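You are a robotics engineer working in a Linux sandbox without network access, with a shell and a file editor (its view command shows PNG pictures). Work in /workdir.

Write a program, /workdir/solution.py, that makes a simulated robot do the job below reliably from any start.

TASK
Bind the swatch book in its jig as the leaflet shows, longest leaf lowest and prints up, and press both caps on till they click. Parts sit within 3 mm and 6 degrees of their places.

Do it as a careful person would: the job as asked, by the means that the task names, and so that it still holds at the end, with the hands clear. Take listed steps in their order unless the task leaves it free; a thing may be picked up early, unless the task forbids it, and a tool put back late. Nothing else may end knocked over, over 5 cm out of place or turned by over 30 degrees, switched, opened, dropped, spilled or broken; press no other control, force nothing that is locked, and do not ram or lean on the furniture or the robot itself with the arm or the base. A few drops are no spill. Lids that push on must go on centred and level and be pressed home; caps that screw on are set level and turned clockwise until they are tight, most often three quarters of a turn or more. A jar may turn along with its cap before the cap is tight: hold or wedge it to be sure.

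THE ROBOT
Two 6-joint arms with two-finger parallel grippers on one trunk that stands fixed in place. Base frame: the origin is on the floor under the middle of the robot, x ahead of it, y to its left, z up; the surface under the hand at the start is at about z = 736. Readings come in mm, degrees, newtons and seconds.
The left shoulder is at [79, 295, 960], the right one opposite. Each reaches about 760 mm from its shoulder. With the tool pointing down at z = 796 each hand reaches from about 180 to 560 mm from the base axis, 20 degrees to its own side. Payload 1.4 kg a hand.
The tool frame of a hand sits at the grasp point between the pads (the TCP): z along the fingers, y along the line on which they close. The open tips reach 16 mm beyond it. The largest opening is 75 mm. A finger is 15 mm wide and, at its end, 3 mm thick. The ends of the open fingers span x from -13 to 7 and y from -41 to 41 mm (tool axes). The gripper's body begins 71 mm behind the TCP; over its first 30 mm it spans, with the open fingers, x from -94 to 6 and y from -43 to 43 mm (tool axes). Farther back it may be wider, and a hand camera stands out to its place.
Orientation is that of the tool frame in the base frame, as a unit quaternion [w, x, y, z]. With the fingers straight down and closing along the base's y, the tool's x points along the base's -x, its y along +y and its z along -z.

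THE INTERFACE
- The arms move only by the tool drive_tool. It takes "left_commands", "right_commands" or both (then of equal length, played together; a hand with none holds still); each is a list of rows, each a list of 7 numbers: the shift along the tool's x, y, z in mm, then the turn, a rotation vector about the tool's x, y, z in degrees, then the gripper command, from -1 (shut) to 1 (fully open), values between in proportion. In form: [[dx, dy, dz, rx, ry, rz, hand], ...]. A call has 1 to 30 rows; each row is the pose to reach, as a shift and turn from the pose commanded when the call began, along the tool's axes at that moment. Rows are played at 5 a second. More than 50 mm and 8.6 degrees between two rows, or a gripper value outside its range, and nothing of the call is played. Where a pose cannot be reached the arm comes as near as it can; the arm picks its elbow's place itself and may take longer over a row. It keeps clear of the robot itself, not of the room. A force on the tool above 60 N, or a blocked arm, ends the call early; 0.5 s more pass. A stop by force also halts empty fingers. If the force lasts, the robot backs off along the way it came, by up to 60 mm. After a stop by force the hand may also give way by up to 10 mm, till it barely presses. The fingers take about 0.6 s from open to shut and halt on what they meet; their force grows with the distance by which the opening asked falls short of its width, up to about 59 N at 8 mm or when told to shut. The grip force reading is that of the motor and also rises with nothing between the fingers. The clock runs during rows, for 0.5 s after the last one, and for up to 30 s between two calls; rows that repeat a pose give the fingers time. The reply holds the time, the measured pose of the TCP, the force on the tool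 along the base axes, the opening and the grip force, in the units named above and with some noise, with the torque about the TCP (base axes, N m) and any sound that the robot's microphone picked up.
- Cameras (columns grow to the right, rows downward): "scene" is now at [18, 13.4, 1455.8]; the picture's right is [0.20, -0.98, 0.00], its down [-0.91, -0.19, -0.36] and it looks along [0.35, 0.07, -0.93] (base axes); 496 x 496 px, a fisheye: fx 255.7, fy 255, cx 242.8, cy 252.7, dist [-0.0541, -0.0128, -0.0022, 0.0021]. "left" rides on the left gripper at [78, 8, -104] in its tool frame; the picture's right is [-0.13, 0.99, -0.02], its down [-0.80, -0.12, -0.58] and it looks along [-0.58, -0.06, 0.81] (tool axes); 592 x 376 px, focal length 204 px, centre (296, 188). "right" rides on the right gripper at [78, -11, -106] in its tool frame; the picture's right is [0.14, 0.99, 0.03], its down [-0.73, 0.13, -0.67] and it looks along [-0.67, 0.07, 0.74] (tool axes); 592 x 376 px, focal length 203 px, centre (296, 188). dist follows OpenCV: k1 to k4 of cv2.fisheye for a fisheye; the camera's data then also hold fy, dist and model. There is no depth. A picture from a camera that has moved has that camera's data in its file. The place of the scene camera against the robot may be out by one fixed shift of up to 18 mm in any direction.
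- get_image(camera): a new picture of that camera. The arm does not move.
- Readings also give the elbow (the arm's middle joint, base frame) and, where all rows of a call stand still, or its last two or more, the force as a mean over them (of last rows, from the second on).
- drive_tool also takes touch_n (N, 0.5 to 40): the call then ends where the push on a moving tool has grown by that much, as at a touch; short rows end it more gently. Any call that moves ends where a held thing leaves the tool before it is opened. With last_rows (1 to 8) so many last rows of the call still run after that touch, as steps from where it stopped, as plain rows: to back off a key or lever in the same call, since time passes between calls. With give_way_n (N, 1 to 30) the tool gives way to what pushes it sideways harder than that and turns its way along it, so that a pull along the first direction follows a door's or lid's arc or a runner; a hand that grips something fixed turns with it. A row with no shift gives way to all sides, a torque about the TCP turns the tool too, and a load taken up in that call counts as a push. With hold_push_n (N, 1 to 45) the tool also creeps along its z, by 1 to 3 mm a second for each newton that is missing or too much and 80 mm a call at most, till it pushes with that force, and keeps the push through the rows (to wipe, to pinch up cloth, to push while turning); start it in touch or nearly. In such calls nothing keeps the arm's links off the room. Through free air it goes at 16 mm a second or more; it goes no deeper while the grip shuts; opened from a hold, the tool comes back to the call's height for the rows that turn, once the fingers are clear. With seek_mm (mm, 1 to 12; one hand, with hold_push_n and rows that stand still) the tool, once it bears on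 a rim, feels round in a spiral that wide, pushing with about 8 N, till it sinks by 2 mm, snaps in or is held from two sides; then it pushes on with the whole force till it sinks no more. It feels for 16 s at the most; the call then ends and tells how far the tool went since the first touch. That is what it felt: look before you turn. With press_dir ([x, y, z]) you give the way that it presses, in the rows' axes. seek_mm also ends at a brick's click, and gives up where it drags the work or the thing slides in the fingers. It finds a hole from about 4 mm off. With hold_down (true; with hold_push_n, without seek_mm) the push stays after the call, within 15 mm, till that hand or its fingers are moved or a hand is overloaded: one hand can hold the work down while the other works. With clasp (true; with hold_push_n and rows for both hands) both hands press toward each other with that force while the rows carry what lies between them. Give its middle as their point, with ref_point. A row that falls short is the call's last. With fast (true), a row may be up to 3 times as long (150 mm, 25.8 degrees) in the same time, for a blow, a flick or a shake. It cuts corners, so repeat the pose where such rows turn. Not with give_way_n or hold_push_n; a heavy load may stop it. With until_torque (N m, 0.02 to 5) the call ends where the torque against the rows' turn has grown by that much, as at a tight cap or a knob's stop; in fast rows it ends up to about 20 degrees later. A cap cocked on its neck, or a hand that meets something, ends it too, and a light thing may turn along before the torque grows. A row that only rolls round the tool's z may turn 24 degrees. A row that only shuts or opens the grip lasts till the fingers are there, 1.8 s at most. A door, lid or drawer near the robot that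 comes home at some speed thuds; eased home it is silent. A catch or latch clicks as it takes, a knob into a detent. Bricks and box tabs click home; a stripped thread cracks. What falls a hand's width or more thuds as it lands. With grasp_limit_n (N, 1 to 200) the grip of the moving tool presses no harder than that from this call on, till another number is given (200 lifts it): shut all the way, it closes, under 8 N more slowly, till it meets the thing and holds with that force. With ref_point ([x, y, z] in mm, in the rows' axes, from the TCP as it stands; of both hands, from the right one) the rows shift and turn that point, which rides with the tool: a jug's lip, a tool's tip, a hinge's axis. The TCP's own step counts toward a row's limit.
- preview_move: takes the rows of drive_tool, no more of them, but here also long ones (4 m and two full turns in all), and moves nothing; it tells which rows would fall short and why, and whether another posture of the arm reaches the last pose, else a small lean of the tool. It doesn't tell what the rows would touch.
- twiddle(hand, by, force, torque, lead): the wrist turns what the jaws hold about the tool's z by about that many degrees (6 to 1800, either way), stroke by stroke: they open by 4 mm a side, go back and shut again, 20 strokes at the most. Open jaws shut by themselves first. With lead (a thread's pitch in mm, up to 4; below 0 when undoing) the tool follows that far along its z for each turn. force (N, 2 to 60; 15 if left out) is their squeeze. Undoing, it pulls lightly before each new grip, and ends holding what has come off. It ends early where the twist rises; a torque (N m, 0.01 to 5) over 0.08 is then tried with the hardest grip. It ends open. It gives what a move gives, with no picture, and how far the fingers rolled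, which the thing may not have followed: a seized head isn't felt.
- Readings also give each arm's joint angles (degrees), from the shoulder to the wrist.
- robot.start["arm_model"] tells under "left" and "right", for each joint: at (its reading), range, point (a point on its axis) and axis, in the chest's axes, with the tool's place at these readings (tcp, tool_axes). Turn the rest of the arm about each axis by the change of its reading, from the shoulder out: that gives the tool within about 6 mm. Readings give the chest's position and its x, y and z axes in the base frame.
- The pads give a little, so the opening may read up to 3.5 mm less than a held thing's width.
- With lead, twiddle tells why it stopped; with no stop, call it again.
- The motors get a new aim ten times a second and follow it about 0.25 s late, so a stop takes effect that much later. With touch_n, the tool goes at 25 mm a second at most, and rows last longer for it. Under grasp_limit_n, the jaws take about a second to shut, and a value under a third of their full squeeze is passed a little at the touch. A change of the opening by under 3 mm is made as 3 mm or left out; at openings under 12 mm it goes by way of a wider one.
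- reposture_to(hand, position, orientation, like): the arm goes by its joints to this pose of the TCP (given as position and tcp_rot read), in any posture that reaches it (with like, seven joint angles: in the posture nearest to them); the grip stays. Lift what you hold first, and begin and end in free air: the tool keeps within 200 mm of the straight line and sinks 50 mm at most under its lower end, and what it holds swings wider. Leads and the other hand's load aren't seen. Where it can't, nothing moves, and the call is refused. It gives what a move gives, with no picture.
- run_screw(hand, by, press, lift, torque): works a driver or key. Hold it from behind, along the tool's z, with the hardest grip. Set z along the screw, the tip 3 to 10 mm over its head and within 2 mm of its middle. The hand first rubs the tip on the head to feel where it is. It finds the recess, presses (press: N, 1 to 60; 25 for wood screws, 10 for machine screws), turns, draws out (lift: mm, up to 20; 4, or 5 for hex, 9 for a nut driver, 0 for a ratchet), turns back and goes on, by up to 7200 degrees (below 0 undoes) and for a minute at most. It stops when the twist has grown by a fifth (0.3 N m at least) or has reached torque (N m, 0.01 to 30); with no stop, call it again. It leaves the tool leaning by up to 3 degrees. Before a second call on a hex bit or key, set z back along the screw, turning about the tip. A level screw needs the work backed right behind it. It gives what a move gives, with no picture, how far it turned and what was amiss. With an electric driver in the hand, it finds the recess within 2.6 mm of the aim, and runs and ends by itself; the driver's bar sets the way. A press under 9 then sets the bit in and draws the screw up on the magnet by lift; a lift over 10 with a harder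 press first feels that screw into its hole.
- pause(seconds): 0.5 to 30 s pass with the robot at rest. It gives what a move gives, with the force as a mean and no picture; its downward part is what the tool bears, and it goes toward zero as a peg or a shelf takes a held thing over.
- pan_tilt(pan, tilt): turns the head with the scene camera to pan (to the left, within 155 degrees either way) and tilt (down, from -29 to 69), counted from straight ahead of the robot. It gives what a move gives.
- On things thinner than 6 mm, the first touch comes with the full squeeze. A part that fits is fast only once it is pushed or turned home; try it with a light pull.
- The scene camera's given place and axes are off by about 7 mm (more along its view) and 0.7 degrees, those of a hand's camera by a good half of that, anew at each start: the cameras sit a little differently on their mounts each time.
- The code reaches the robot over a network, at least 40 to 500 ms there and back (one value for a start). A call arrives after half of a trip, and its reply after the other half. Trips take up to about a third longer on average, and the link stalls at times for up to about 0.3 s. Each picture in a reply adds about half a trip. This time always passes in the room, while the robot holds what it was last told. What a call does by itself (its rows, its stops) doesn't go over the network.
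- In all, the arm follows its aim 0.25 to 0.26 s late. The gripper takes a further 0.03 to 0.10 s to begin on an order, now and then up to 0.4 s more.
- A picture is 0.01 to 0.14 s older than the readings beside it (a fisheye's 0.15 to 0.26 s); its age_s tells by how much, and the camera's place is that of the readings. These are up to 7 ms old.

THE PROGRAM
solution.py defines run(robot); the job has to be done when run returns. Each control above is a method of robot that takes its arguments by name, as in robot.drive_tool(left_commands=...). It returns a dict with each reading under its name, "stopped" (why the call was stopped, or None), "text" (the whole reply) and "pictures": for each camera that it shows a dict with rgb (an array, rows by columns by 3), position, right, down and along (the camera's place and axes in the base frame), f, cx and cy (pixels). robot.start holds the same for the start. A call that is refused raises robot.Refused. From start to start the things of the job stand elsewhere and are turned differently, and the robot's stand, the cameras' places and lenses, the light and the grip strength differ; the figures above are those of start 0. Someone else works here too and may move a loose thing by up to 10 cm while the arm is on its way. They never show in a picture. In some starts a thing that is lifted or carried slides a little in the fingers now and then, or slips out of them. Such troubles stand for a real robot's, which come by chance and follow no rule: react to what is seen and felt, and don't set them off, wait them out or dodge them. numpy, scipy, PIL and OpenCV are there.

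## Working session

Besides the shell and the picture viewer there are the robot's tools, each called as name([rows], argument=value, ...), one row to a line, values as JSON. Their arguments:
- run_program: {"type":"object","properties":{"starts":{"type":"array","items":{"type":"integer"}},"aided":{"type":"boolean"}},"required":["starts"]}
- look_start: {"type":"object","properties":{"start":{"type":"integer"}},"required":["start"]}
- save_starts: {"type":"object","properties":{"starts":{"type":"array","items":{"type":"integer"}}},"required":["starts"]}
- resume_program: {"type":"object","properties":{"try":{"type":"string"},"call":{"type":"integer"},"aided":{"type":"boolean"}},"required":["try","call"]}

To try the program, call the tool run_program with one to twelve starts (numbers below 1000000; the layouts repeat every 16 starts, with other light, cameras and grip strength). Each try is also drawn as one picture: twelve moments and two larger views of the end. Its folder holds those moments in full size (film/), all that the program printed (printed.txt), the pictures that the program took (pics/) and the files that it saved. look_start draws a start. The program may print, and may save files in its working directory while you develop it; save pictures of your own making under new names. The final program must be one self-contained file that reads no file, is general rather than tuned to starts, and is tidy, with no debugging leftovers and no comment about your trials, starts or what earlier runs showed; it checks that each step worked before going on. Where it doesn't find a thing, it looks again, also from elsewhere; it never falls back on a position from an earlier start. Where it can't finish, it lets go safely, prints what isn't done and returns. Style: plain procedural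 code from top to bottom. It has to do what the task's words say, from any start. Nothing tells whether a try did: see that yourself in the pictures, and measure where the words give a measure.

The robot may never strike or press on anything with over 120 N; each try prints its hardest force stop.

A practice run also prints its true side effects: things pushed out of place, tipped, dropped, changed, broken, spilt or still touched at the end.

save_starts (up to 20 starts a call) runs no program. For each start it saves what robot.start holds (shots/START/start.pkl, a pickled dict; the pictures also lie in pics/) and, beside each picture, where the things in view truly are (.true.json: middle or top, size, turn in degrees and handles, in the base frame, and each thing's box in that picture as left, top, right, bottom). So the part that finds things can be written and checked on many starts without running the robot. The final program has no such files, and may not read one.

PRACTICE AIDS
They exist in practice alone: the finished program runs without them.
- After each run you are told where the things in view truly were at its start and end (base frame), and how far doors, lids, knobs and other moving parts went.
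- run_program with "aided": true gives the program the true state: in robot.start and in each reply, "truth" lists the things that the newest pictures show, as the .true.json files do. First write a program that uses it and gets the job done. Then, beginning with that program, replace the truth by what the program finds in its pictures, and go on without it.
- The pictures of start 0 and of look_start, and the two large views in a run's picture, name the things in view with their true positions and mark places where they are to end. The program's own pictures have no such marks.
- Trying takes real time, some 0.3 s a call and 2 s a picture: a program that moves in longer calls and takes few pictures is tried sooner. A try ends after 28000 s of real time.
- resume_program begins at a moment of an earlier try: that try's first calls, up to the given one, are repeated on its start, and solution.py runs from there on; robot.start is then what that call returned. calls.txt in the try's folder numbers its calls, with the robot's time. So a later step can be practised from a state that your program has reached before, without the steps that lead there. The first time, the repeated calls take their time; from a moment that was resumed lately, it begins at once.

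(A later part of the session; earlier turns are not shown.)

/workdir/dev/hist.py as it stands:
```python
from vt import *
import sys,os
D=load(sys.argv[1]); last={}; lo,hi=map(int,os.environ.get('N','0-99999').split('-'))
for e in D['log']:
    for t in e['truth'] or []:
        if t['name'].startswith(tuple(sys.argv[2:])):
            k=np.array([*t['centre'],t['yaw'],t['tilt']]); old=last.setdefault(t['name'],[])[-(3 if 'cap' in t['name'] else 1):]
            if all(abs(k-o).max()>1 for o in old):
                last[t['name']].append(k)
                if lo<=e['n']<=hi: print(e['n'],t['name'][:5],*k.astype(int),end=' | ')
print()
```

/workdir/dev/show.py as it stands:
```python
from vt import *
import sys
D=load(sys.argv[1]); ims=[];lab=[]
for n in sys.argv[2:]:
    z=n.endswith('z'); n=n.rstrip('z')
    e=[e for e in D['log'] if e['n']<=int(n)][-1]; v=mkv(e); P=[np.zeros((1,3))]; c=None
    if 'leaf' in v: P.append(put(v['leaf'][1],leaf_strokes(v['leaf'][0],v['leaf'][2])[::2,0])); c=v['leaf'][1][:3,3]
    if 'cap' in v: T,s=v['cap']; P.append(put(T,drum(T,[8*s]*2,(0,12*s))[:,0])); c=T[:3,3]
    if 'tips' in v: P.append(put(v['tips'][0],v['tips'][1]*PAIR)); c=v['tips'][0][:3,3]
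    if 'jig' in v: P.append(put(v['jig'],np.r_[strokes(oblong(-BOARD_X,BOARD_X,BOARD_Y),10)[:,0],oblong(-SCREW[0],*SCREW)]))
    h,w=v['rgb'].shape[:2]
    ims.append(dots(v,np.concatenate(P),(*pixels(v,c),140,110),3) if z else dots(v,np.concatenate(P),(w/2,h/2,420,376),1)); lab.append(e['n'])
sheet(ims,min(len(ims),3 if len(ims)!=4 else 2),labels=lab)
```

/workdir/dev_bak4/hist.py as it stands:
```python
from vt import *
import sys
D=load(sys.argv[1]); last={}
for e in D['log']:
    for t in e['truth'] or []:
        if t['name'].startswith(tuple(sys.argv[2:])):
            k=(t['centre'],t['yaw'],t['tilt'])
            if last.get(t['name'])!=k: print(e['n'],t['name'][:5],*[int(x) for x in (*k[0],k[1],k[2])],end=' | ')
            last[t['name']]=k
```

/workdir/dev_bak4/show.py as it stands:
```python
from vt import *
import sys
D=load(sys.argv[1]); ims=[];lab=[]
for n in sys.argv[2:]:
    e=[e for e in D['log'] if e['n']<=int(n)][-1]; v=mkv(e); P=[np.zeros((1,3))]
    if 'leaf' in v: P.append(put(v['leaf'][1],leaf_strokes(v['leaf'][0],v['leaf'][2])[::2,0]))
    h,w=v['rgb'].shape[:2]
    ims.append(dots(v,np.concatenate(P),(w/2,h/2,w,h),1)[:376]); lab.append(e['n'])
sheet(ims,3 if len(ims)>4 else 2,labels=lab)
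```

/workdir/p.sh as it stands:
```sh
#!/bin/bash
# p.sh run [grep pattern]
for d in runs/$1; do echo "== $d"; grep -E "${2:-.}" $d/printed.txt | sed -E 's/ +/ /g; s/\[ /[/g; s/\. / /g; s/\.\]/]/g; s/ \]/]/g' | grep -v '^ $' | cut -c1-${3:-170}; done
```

```bash
cd /workdir; ./p.sh 043_start1604 '' 130 | sed -n '/DROPPED/,/#268/p' | grep -vE 'hover|scene|spots|^flor' | head -44; cd dev; python3 -W ignore hist.py 043_start1604 flor | cut -c1-700;  N=500-900 python3 -W ignore hist.py 043_start1607 zig spot| cut -c1-600; cd ..; ./p.sh 043_start1607 '' 130 | sed -n '/#541/,/#600/p' | grep -vE 'hover|scene|spots' | head -14; cd dev; python3 -W ignore show.py 043_start1604 78 135 188 235 243 250
```

```text
#73 DROPPED 73
#73 SETBACK dropped
#82 found floral leaf 0.868 [402.6 121.2 745.6 0.9 -0.8 89.6]
#82 pushes 90 1.28 [36.67 0 0 2.03]
#82 pushes 360 3.58 [6 3.31 0.02 3.7]
#86 slide [-221.4 -1.8 7.9 -126.7 -126.7 1.3] [0.46 65 0] [26.89 42.96 83.9 54.05 -0.33 30.2]
#90 slid 90 [-8.0, -10.8, 6.4] [5.2 -30.7 -8.9 6.3 1.6 -0.1]
#99 found floral leaf 0.18 [457.3 100.4 746.1 -0.8 -0.4 -23.4]
#101 found floral leaf 0.149 [386.8 70.1 746.1 0.1 -0.4 -127.2]
#108 found floral leaf 0.285 [398.4 -11.1 768.5 -0 -0.3 -92]
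#110 found floral leaf 0.254 [394.1 220.2 761 0.1 1.2 93.4]
#114 found floral leaf 0.17 [432 -137.7 762 15.3 8.4 -70.6]
#116 found floral leaf 0.105 [433.2 -139.5 758.8 -0.1 -0.2 -67.4]
#118 found floral leaf 0.226 [395.7 98.3 763.9 0.2 -0.3 90.1]
#120 found floral leaf 0.254 [387.4 110.4 755.8 9.1 -31.6 90.9]
#126 found floral leaf 0.954 [404.2 140.1 744.7 0.1 -0.5 89.3]
#140 take left [-40 0 11.7 180 0 0] 0.898 [407.1 139.7 744.4 0.8 -0.5 89.4]
#149 high 6.96 [-2.1 2.6 -7 -0.5 -0.1 -0.1] 0.5 2.5
#154 high 6.67 [-2.1 2.7 -6.7 -0.8 -0.6 -0] 0.5 4
#154 SETBACK the fingers did not get into place
#156 found floral leaf 0.896 [405.3 138.9 743 0.5 -0.4 89]
#170 take left [-18.6 -0 12.5 -0 -175 -0] 0.882 [406.4 141.1 742.8 0.2 -0.2 89.2]
#175 high 6.3 [1.1 -3.7 -6.2 1.1 0.7 0] 0.5 2.5
#181 high 6.3 [0.9 -2.1 -6.2 0.9 0.4 0.1] 0.5 4
#181 SETBACK the fingers did not get into place
#184 found floral leaf 0.894 [406.2 138.5 744.1 0.5 -0.6 88.9]
#184 pushes 90 1.26 [36.74 0 1.72 3.31]
#184 pushes 360 1.26 [6 47.65 0 0]
#188 leaf quality 0.456
#188 SETBACK not where it was expected
#191 found floral leaf 0.896 [406.5 141.2 743.1 0.6 -0.7 89.2]
#191 pushes 90 1.26 [38.64 0 0.88 2.04]
#191 pushes 360 1.26 [6 46.85 0 0]
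#198 slide [-97.7 15.6 9.5 0.1 -178.5 15.6] [-55 0.72 0] [51.65 54.97 62.89 56.49 6.95 -35.21]
#202 slid 202 [8.1, 8.1, 0.5] [-4.1 -19.5 -9.3 4.1 -1 0.3]
#212 found floral leaf 0.907 [403.2 135 743.9 -0.2 -0.1 73.2]
#215 take left [-27.3 0 12.7 179.3 -0 -15.7] 0.868 [402.9 133.4 744.4 0.3 -0.4 73.5]
#224 high 0.748 [0.2 -0.5 -0.8 0.3 0.2 -0.1] 0.5 2.5
#225 width 54.2 55.4
#227 held [-0.4 -0 -0.6 -0.4 0.5 -0.2]
#229 tips [95.77 -0.12] 0.753 False
#235 entered [0.6 -0 -5.5 -0 0.8 0.1]
#237 down 0.907
#242 bound floral leaf 0.865 [0.9 0.3 1 0 0.3 0.2] 1.03
7 flora 495 236 767 -95 0 | 69 flora 491 236 793 -94 1 | 73 flora 403 23 747 -91 0 | 90 flora 403 42 747 -91 0 | 202 flora 374 41 747 -107 0 | 227 flora 371 42 773 -107 1 | 229 flora 487 -27 810 -91 0 | 232 flora 490 -5 799 -91 1 | 235 flora 488 -5 786 -91 0 | 237 flora 489 -3 764 -91 1 | 242 flora 488 -5 762 -91 0 | 
538 zigza 323 159 782 -74 0 | 541 zigza 424 -32 756 -87 0 | 567 spott 427 -33 776 -89 1 | 567 zigza 427 -33 780 -87 1 | 569 spott 431 -36 784 -88 1 | 569 zigza 431 -36 788 -86 1 | 572 spott 433 -16 774 -88 1 | 572 zigza 433 -16 777 -87 1 | 577 spott 432 -13 775 -88 1 | 577 zigza 432 -13 779 -87 1 | 584 spott 432 -11 770 -88 2 | 584 zigza 432 -11 774 -87 2 | 587 spott 428 -33 776 -88 1 | 587 zigza 428 -33 780 -86 0 | 590 spott 432 -17 774 -88 0 | 590 zigza 432 -17 777 -87 0 | 594 spott 433 -12 776 -88 2 | 594 zigza 433 -12 780 -87 2 | 597 spott 433 -11 770 -88 2 | 597 zigza 432 -12 774 -87 2 | 
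#541 DROPPED 541
#541 SETBACK dropped
zigzag leaf: dropped
#551 found zigzag leaf 0.984 [421.5 11.8 758 0.3 -0.3 93.8]
#554 take right [-42.7 0 11.1 179.3 0 15.7] 1 [421 11.9 758.5 0.3 -0.1 93.8]
#559 high -2.47 [-1.3 -0.4 2.3 0.2 -0 0.2] 2.44 0.5
#564 high -0.512 [0.3 -0.4 0.6 -0.3 0.2 0.2] 2.44 -0.736
#565 width 49.9 50.5
#567 held [0.8 -0.2 1.1 0.7 -0.1 -0.3]
#569 tips [82.66 -1.7] 0.348 False
#584 entered [3.1 -1.9 3 -1 -1.7 0.1]
#587 tips [86.27 1.49] 0.045 False
#597 entered [2.8 -2.2 2.6 -0.4 -1.7 -0]
#600 tips [87.47 1.28] 0.251 False
```

```bash
cd /workdir && ls dev && wc -l dev/{kin,vis,things,move,setup,hand,leaves,caps,job,dbg}.py && cat build.sh && cat dev/kin.py dev/vis.py
```

```text
body.npy
body.py
cal_err.py
cal_fing.py
cal_jig.py
cal_jig2.py
cal_jig3.py
cal_kin.py
caps.py
col.py
collect1.py
dbg.py
drop.py
drop1.py
drops.py
ed.py
errors.pkl
exp2.py
exp3.py
exp4.py
exp5.py
exp6.py
exp7.py
exp8.py
exp_base.py
hand.py
hist.py
job.py
job_resume.py
kin.py
lay.py
layouts.pkl
leaves.py
lib0.py
lint.py
mounts.pkl
move.py
off.py
reach.py
rect.py
scenes.pkl
score.py
setup.py
show.py
sol_run023.txt
t_hov.py
t_insp.py
t_leaf.py
t_post0.py
t_scene.py
t_skew.py
t_step.py
t_tip.py
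t_tips2.py
t_tips3.py
t_title.py
t_title0.py
t_x.py
things.py
things_old.py
tools.py
vis.py
vis0.py
vt.py
   94 dev/kin.py
  218 dev/vis.py
  232 dev/things.py
  327 dev/move.py
  144 dev/setup.py
  157 dev/hand.py
  318 dev/leaves.py
  215 dev/caps.py
   39 dev/job.py
   41 dev/dbg.py
 1785 total
#!/bin/bash
cd /workdir/dev; python3 - "$@" <<'P'
import sys
open('/workdir/solution.py','w').write('\n\n\n'.join(open(f+'.py').read().strip('\n') for f in ['kin','vis','things','move']+sys.argv[1:])+'\n')
P
python3 -m py_compile /workdir/solution.py
import itertools
import re

import cv2
import numpy as np
from scipy.optimize import least_squares
from scipy.spatial.transform import Rotation

HANDS = ("left", "right")
SIDE = {"left": 1, "right": -1}
UP = np.array([0.0, 0.0, 1.0])

# ---------------------------------------------------------------- poses (4 x 4, mm, degrees)


def pose(shift=(0, 0, 0), turn=(0, 0, 0)):
    T = np.eye(4)
    T[:3, :3] = cv2.Rodrigues(np.radians(np.array(turn, float)))[0]
    T[:3, 3] = shift
    return T


def inv(T):
    return np.linalg.inv(T)


def put(T, points):
    return np.asarray(points, float) @ T[:3, :3].T + T[:3, 3]


def turn_of(T):
    return np.degrees(Rotation.from_matrix(T[:3, :3]).as_rotvec())


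def heading_of(T):
    return np.degrees(np.arctan2(T[1, 0], T[0, 0]))


def levelled(T):
    return pose(T[:3, 3], (0, 0, heading_of(T)))


def norm(v):
    return float(np.linalg.norm(v))


# ---------------------------------------------------------------- the arms' geometry


def arm_links(model, chest):
    point, axis = np.array(model["point"]), np.array(model["axis"])
    wrist = point[5] + axis[5] * (axis[5] @ (point[4] - point[5]))
    fore = point[4] - point[3]
    return {
        "base": np.array([*point[0, :2], point[1, 2]]) + chest,
        "offset": norm((point[1] - point[0])[:2]),
        "upper": norm(point[3] - point[1]),
        "fore": norm(fore),
        "bend": model["at"][1] + model["at"][3] - np.degrees(np.arccos(fore[2] / norm(fore))),
        "wrist": norm(wrist - point[4]),
        "tool": np.array(model["tool_axes"]) @ (model["tcp"] - wrist),
    }


def forward(arm, q):
    T = pose(arm["base"], (0, 0, q[0])) @ pose((arm["offset"], 0, 0), (0, q[1], 0))
    T = T @ pose((0, 0, arm["upper"]), (0, q[2] - arm["bend"], 0))
    T = T @ pose((0, 0, arm["fore"]), (0, q[3] + arm["bend"], 0))
    T = T @ pose((0, 0, arm["wrist"]), (q[4], 0, 0)) @ pose(turn=(0, 0, q[5]))
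    return T @ pose(arm["tool"])


def slopes(arm, q, carried=np.eye(4)):
    """How a pose that the tool carries shifts and turns (rows) for a degree of each joint (columns)."""
    T, *moved = (forward(arm, q + step) @ carried for step in [0, *np.eye(6) / 100])
    return 100 * np.column_stack([np.r_[(M - T)[:3, 3], turn_of(M @ inv(T))] for M in moved])


def joints_for(arm, T, error=0):
    """Joint readings for a tool pose, and how far (about degrees) it lies inside the arm's limits."""
    w = T[:3, 3] - T[:3, :3] @ arm["tool"] - arm["base"]
    swing = np.degrees(np.arctan2(w[1], w[0]))
    M = pose(turn=(0, 0, -swing)) @ T
    pitch = np.arctan2(M[0, 2], M[2, 2]) % (2 * np.pi)
    lean, roll = np.degrees([np.arcsin(np.clip(-M[1, 2], -1, 1)), np.arctan2(M[1, 0], M[1, 1])])
    out = np.hypot(w[0], w[1]) - arm["offset"] - arm["wrist"] * np.sin(pitch)
    up = w[2] - arm["wrist"] * np.cos(pitch)
    a, b, span = arm["upper"], arm["fore"], np.hypot(out, up)
    elbow = np.arccos(np.clip((span**2 - a * a - b * b) / (2 * a * b), -1, 1))
    lift = np.arctan2(out, up) - np.arctan2(b * np.sin(elbow), a + b * np.cos(elbow))
    lift, elbow = np.degrees(lift), np.degrees(elbow) + arm["bend"]
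    q = np.array([swing, lift, elbow, np.degrees(pitch) - lift - elbow, lean, roll]) - error
    room = min((a + b - span) / 3, (out - 110) / 3, 153 - q[2], 88 - abs(q[3]), 88 - abs(q[4]), 118 - abs(q[5]))
    return q, room
# ---------------------------------------------------------------- pictures

OPEN = 75.0
# Outline of a finger in the tool frame, y counted from its pad: the outer edge down to the tip, then the inner one.
FINGER = np.array([(6, 22.5, -50), (5.75, 7.35, -13.47), (5.52, 2.6, 13.86), (5.52, 0, 13.86), (-6.73, -0.39, 12.54),
                   (-44.8, 1.72, -30)])


def camera_pose(picture):
    T = pose(picture["position"])
    T[:3, :3] = Rotation.from_matrix(np.column_stack([picture[k] for k in ("right", "down", "along")])).as_matrix()
    return T


def pixels(view, points):
    """Where points of the camera's frame lie in its picture."""
    if "dist" in view:
        r = np.hypot(points[..., 0], points[..., 1]) + 1e-9
        t = np.arctan2(r, points[..., 2])
        gain = t * (1 + sum(k * t ** (2 * i + 2) for i, k in enumerate(view["dist"]))) / r
    else:
        gain = 1 / np.maximum(points[..., 2], 1)
    centre = np.array([view["cx"], view["cy"]]) - 0.5
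    return points[..., :2] * gain[..., None] * [view["f"], view.get("fy", view["f"])] + centre


def sample(image, uv, how=cv2.INTER_CUBIC):
    uv = np.clip(uv, -9, 999).astype(np.float32)
    return cv2.remap(image, uv[..., 0], uv[..., 1], how)


def ramp(value, zero, one):
    return np.clip((value - zero) / (one - zero), 0, 1)


def hide(mask, uv, margin=2):
    corners = [np.round(uv).astype(np.int32)]
    cv2.fillPoly(mask, corners, 0)
    cv2.polylines(mask, corners, True, 0, 2 * margin)


def beside_gripper(view, mount, width):
    """1 where a hand's camera sees past its own gripper."""
    mask = np.ones(view["rgb"].shape[:2], np.float32)
    finger = np.vstack([[(6, 25, -66), (6, 25, -54)], FINGER, [(-85, 2, -75)]]) + [0, width / 2, 0]
    body = [(6, -75, -62), (6, 75, -62), (6, 75, -105), (6, -75, -105)]
    for outline in (finger, finger * [1, -1, 1], body):
        hide(mask, pixels(view, put(inv(mount), outline)))
    return mask


def plane_pixels(view, x, y, z):
    """Pixels of points of the base frame, and which of them the view shows."""
    points = put(inv(view["pose"]), np.dstack([x, y, z + 0 * x]))
    uv = pixels(view, points)
    return uv, sample(view["clear"], uv, cv2.INTER_NEAREST) * (points[..., 2] > 30)


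def table_colour(view, table):
    uv, seen = plane_pixels(view, *np.meshgrid(np.arange(240, 700, 6.0), np.arange(-600, 600, 6.0)), table)
    rgb = sample(cv2.blur(view["rgb"], (3, 3)), uv)[seen > 0] + 1.0
    if len(rgb) < 200:
        rgb = view["rgb"][view["clear"] > 0] + 1.0
    pale = rgb.min(1) / rgb.max(1)
    rgb = rgb[pale >= min(0.62, np.median(pale))]
    return np.median(rgb[rgb.sum(1) >= 0.6 * np.percentile(rgb.sum(1), 90)], 0)


def likeness(view, kind):
    """How much (0 to 1) each pixel has this kind of colour."""
    hue, sat, val = cv2.split(cv2.cvtColor(cv2.GaussianBlur(view["colour"], (0, 0), 0.6), cv2.COLOR_RGB2HSV))
    if kind in HUES:
        middle, spread, least_sat, least_val = HUES[kind]
        off = abs((hue - middle + 180) % 360 - 180)
        return (ramp(off, spread + 4, spread - 4) * ramp(sat, 0.7 * least_sat, 1.3 * least_sat)
                * ramp(val, 0.8 * least_val, 1.2 * least_val))
    if kind == "dark":
        return ramp(val, 0.62, 0.48) * ramp(sat * val, 0.17, 0.1)
    if kind == "pale":
        return ramp(val, 0.55, 0.75) * ramp(sat, 0.25, 0.15)
    if kind == "coloured":
        return 1 - likeness(view, "pale")
    grey = view["colour"].min(2)
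    if kind == "clutter":
        edges = cv2.morphologyEx(cv2.GaussianBlur(grey, (0, 0), 1), cv2.MORPH_GRADIENT, np.ones((3, 3)))
        return np.maximum(ramp(edges, 0.08, 0.16), ramp(sat, 0.2, 0.3))
    patch = np.ones((5, 5) if "dist" in view else (15, 15))
    if kind == "lilac":
        blue = cv2.GaussianBlur(view["colour"][..., 2] - view["colour"][..., 1], (0, 0), 0.7)
        return ramp(cv2.morphologyEx(np.maximum(blue, -0.03), cv2.MORPH_TOPHAT, patch), 0.025, 0.1)
    paper = cv2.morphologyEx(cv2.blur(grey, (2, 2)), cv2.MORPH_CLOSE, patch)
    return ramp(grey / (paper + 0.01), 0.95, 0.7) * ramp(paper, 0.65, 0.85)


# Hue, its spread, least saturation and least brightness, with the table taken as white.
HUES = {"purple": (266, 27, 0.22, 0.25), "teal": (183, 24, 0.22, 0.3), "red": (354, 21, 0.4, 0.4),
        "yellow": (52, 18, 0.42, 0.75), "wood": (28, 24, 0.2, 0.25)}


def soft(view, kind):
    return cv2.GaussianBlur(likeness(view, kind), (0, 0), 1)


def match(view, boxes, z, xs, ys, headings, step=2.5, count=1):
    """Best (score, pose) of a flat thing at height z. A box is: kind of colour, x from, x to, y from, y to, weight."""
    x, y = np.meshgrid(np.arange(xs[0] - 150, xs[1] + 150, step), np.arange(ys[0] - 150, ys[1] + 150, step))
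    uv, seen = plane_pixels(view, x, y, z)
    maps = {kind: (sample(likeness(view, kind), uv, cv2.INTER_LINEAR) * seen + 0.3 * (1 - seen)).astype(np.float32)
            for kind in {box[0] for box in boxes}}
    middle = (min(box[1] for box in boxes) + max(box[2] for box in boxes)) / 2
    n = int(max(np.hypot(abs(box[i] - middle), box[k]) for box in boxes for i in (1, 2) for k in (3, 4)) / step) + 1
    grid = np.dstack([*np.meshgrid(*[np.arange(-n, n + 1) * step] * 2), np.zeros((2 * n + 1,) * 2)])
    best, turn = np.full(x.shape, -9.0), np.zeros(x.shape)
    for heading in headings:
        u, v, _ = put(pose((middle, 0, 0), (0, 0, -heading)), grid).transpose(2, 0, 1)
        kernels = dict.fromkeys(maps, 0)
        for kind, x0, x1, y0, y1, weight in boxes:
            inside = ramp(np.minimum(u - x0, x1 - u), -step / 2, step / 2)
            inside = inside * ramp(np.minimum(v - y0, y1 - v), -step / 2, step / 2)
            kernels[kind] = kernels[kind] + weight * inside / inside.sum()
        score = sum(cv2.filter2D(maps[kind], -1, kernels[kind]) for kind in maps)
        turn[score > best] = heading
        best = np.maximum(best, score)
    best[(x < xs[0]) | (x > xs[1]) | (y < ys[0]) | (y > ys[1])] = -9
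    best -= 1 - cv2.blur(seen.astype(np.float32), (n, n))
    found = []
    for _ in range(count):
        i = np.unravel_index(best.argmax(), best.shape)
        found.append((best[i], pose((x[i], y[i], z), (0, 0, turn[i])) @ pose((-middle, 0, 0))))
        best[np.hypot(x - x[i], y - y[i]) < 25] = -9
    return found


def box_score(view, boxes, T):
    """The score of match for one pose in the camera's frame."""
    maps, score = {kind: likeness(view, kind) for kind in {box[0] for box in boxes}}, 0
    for kind, x0, x1, y0, y1, weight in boxes:
        x, y = np.meshgrid(np.arange(x0 + 0.5, x1, 1.5), np.arange(y0 + 0.5, y1, 1.5))
        uv = pixels(view, put(T, np.dstack([x, y, 0 * x])))
        seen = sample(view["clear"], uv, cv2.INTER_NEAREST)
        score += weight * (sample(maps[kind], uv, cv2.INTER_LINEAR) * seen).sum() / (seen.sum() + 1)
    return score


def strokes(corners, length=6.0, trim=1.5):
    """A line through the corners, cut into short strokes (n x 2 x 3)."""
    parts = []
    for a, b in zip(np.array(corners, float), np.array(corners[1:], float)):
        span = norm(b - a)
        points = a + (b - a) * np.linspace(trim, span - trim, max(1, round(span / length)) + 1)[:, None] / span
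        parts.append(np.stack([points[:-1], points[1:]], 1))
    return np.concatenate(parts)


def oblong(x0, x1, half, z=0.0):
    return np.array([(x1, half, z), (x1, -half, z), (x0, -half, z), (x0, half, z), (x1, half, z)])


def ring(x, y, z, radius, count=12):
    t = np.linspace(2 * np.pi, 0, count + 1)
    return np.column_stack([x + radius * np.cos(t), y + radius * np.sin(t), z + 0 * t])


def find_edges(image, clear, ends, reach):
    """For strokes in a picture: the edge point near each, the stroke's outward normal, and the edge's contrast."""
    along = ends[:, 1] - ends[:, 0]
    normal = along[:, ::-1] * [1, -1] / (np.linalg.norm(along, axis=1)[:, None] + 1e-9)
    offsets = np.arange(-reach - 1, reach + 1.01, 0.25)
    line = ends[:, :1] + along[:, None] * np.linspace(0.07, 0.93, 7)[:, None]
    uv = (line[:, :, None] + normal[:, None, None] * offsets[:, None]).reshape(-1, len(offsets), 2)
    profile = sample(image, uv).reshape(len(ends), 7, len(offsets), -1).mean(1)
    seen = sample(clear, uv, cv2.INTER_NEAREST).reshape(len(ends), 7, -1).min(1)
    fall = profile[:, :-6] - profile[:, 6:]
    fall = fall[..., 0] if image.ndim == 2 else np.linalg.norm(fall, axis=2)
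    before, here, after, offsets = fall[:, :-2], fall[:, 1:-1], fall[:, 2:], offsets[4:-4]
    score = here * (here >= before) * (here > after) * seen[:, :-8] * seen[:, 8:] * (1 - 0.4 * (offsets / reach) ** 2)
    i = np.arange(len(ends)), score.argmax(1)
    shift = offsets[i[1]] + 0.125 * (before[i] - after[i]) / np.minimum(before[i] - 2 * here[i] + after[i], -1e-6)
    good = score[i] > 0
    return ends.mean(1) + normal * (shift * good)[:, None], normal, here[i] * good


def fit(view, outline, spread, image, reaches, start=None, clear=None, contrast=0.12):
    """Numbers x (near 0 by spread) that lay the strokes outline(x) on edges, and which strokes found theirs."""
    x = np.zeros(len(spread)) if start is None else start
    clear = view["clear"] if clear is None else clear
    for reach in reaches:
        point, normal, strength = find_edges(image, clear, pixels(view, outline(x)), reach)
        slack = 0.1 + 0.15 * reach
        gaps, *nudged = [((pixels(view, outline(x + step)).mean(1) - point) * normal).sum(1)
                         for step in [0, *np.diag(spread) / 1000]]
        slope, step = (np.array(nudged) - gaps).T * 1000, np.zeros(len(x))
        for width in (6 * slack, 3 * slack, 1.5 * slack, 1.5 * slack):
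            weight = ramp(strength, contrast / 2, 2 * contrast) / np.hypot(1, (gaps + slope @ step) / width) / slack
            pull = slope.T * weight**2
            step = -np.linalg.solve(pull @ slope + np.eye(len(x)), pull @ gaps + x / spread)
        x, gaps = x + step * spread, gaps + slope @ step
    seen = sample(clear, pixels(view, outline(x)), cv2.INTER_NEAREST).min(1) > 0
    return x, np.where(seen, (abs(gaps) < 2 * slack) & (strength > contrast), np.nan)


def rim(T, edges, depth):
    """The top edges of a slab at T in the camera's frame; where a side face shows, its lower edge instead."""
    along = edges[:, 1] - edges[:, 0]
    to_camera = inv(T)[:3, 3] - edges[:, 0]
    shows = along[:, 0] * to_camera[:, 1] > along[:, 1] * to_camera[:, 0]
    return edges - shows[:, None, None] * depth * UP


def fit_mount(views, mount):
    """Where a hand's camera truly sits on the tool, from the outline of the open fingers in its pictures."""
    edges = np.concatenate([strokes(FINGER[:3], 8, 2), strokes(FINGER[2:4], 8, 0.4), strokes(FINGER[3:5], 4, 2),
                            strokes(FINGER[4:], 8, 3)]) + [0, OPEN / 2, 0]
    edges = np.concatenate([edges[:, ::-1], edges * [1, -1, 1]])
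    darkness = -np.mean([view["colour"].mean(2) for view in views], 0)
    x, found = fit(views[0], lambda x: put(inv(pose(x[:3]) @ mount @ pose(turn=x[3:])), edges),
                   np.array([3, 2, 4, 0.3, 0.3, 0.3]), darkness, (14, 8, 4, 3, 2, 2), clear=np.ones_like(darkness))
    return pose(x[:3]) @ mount @ pose(turn=x[3:]), np.mean(found)
```

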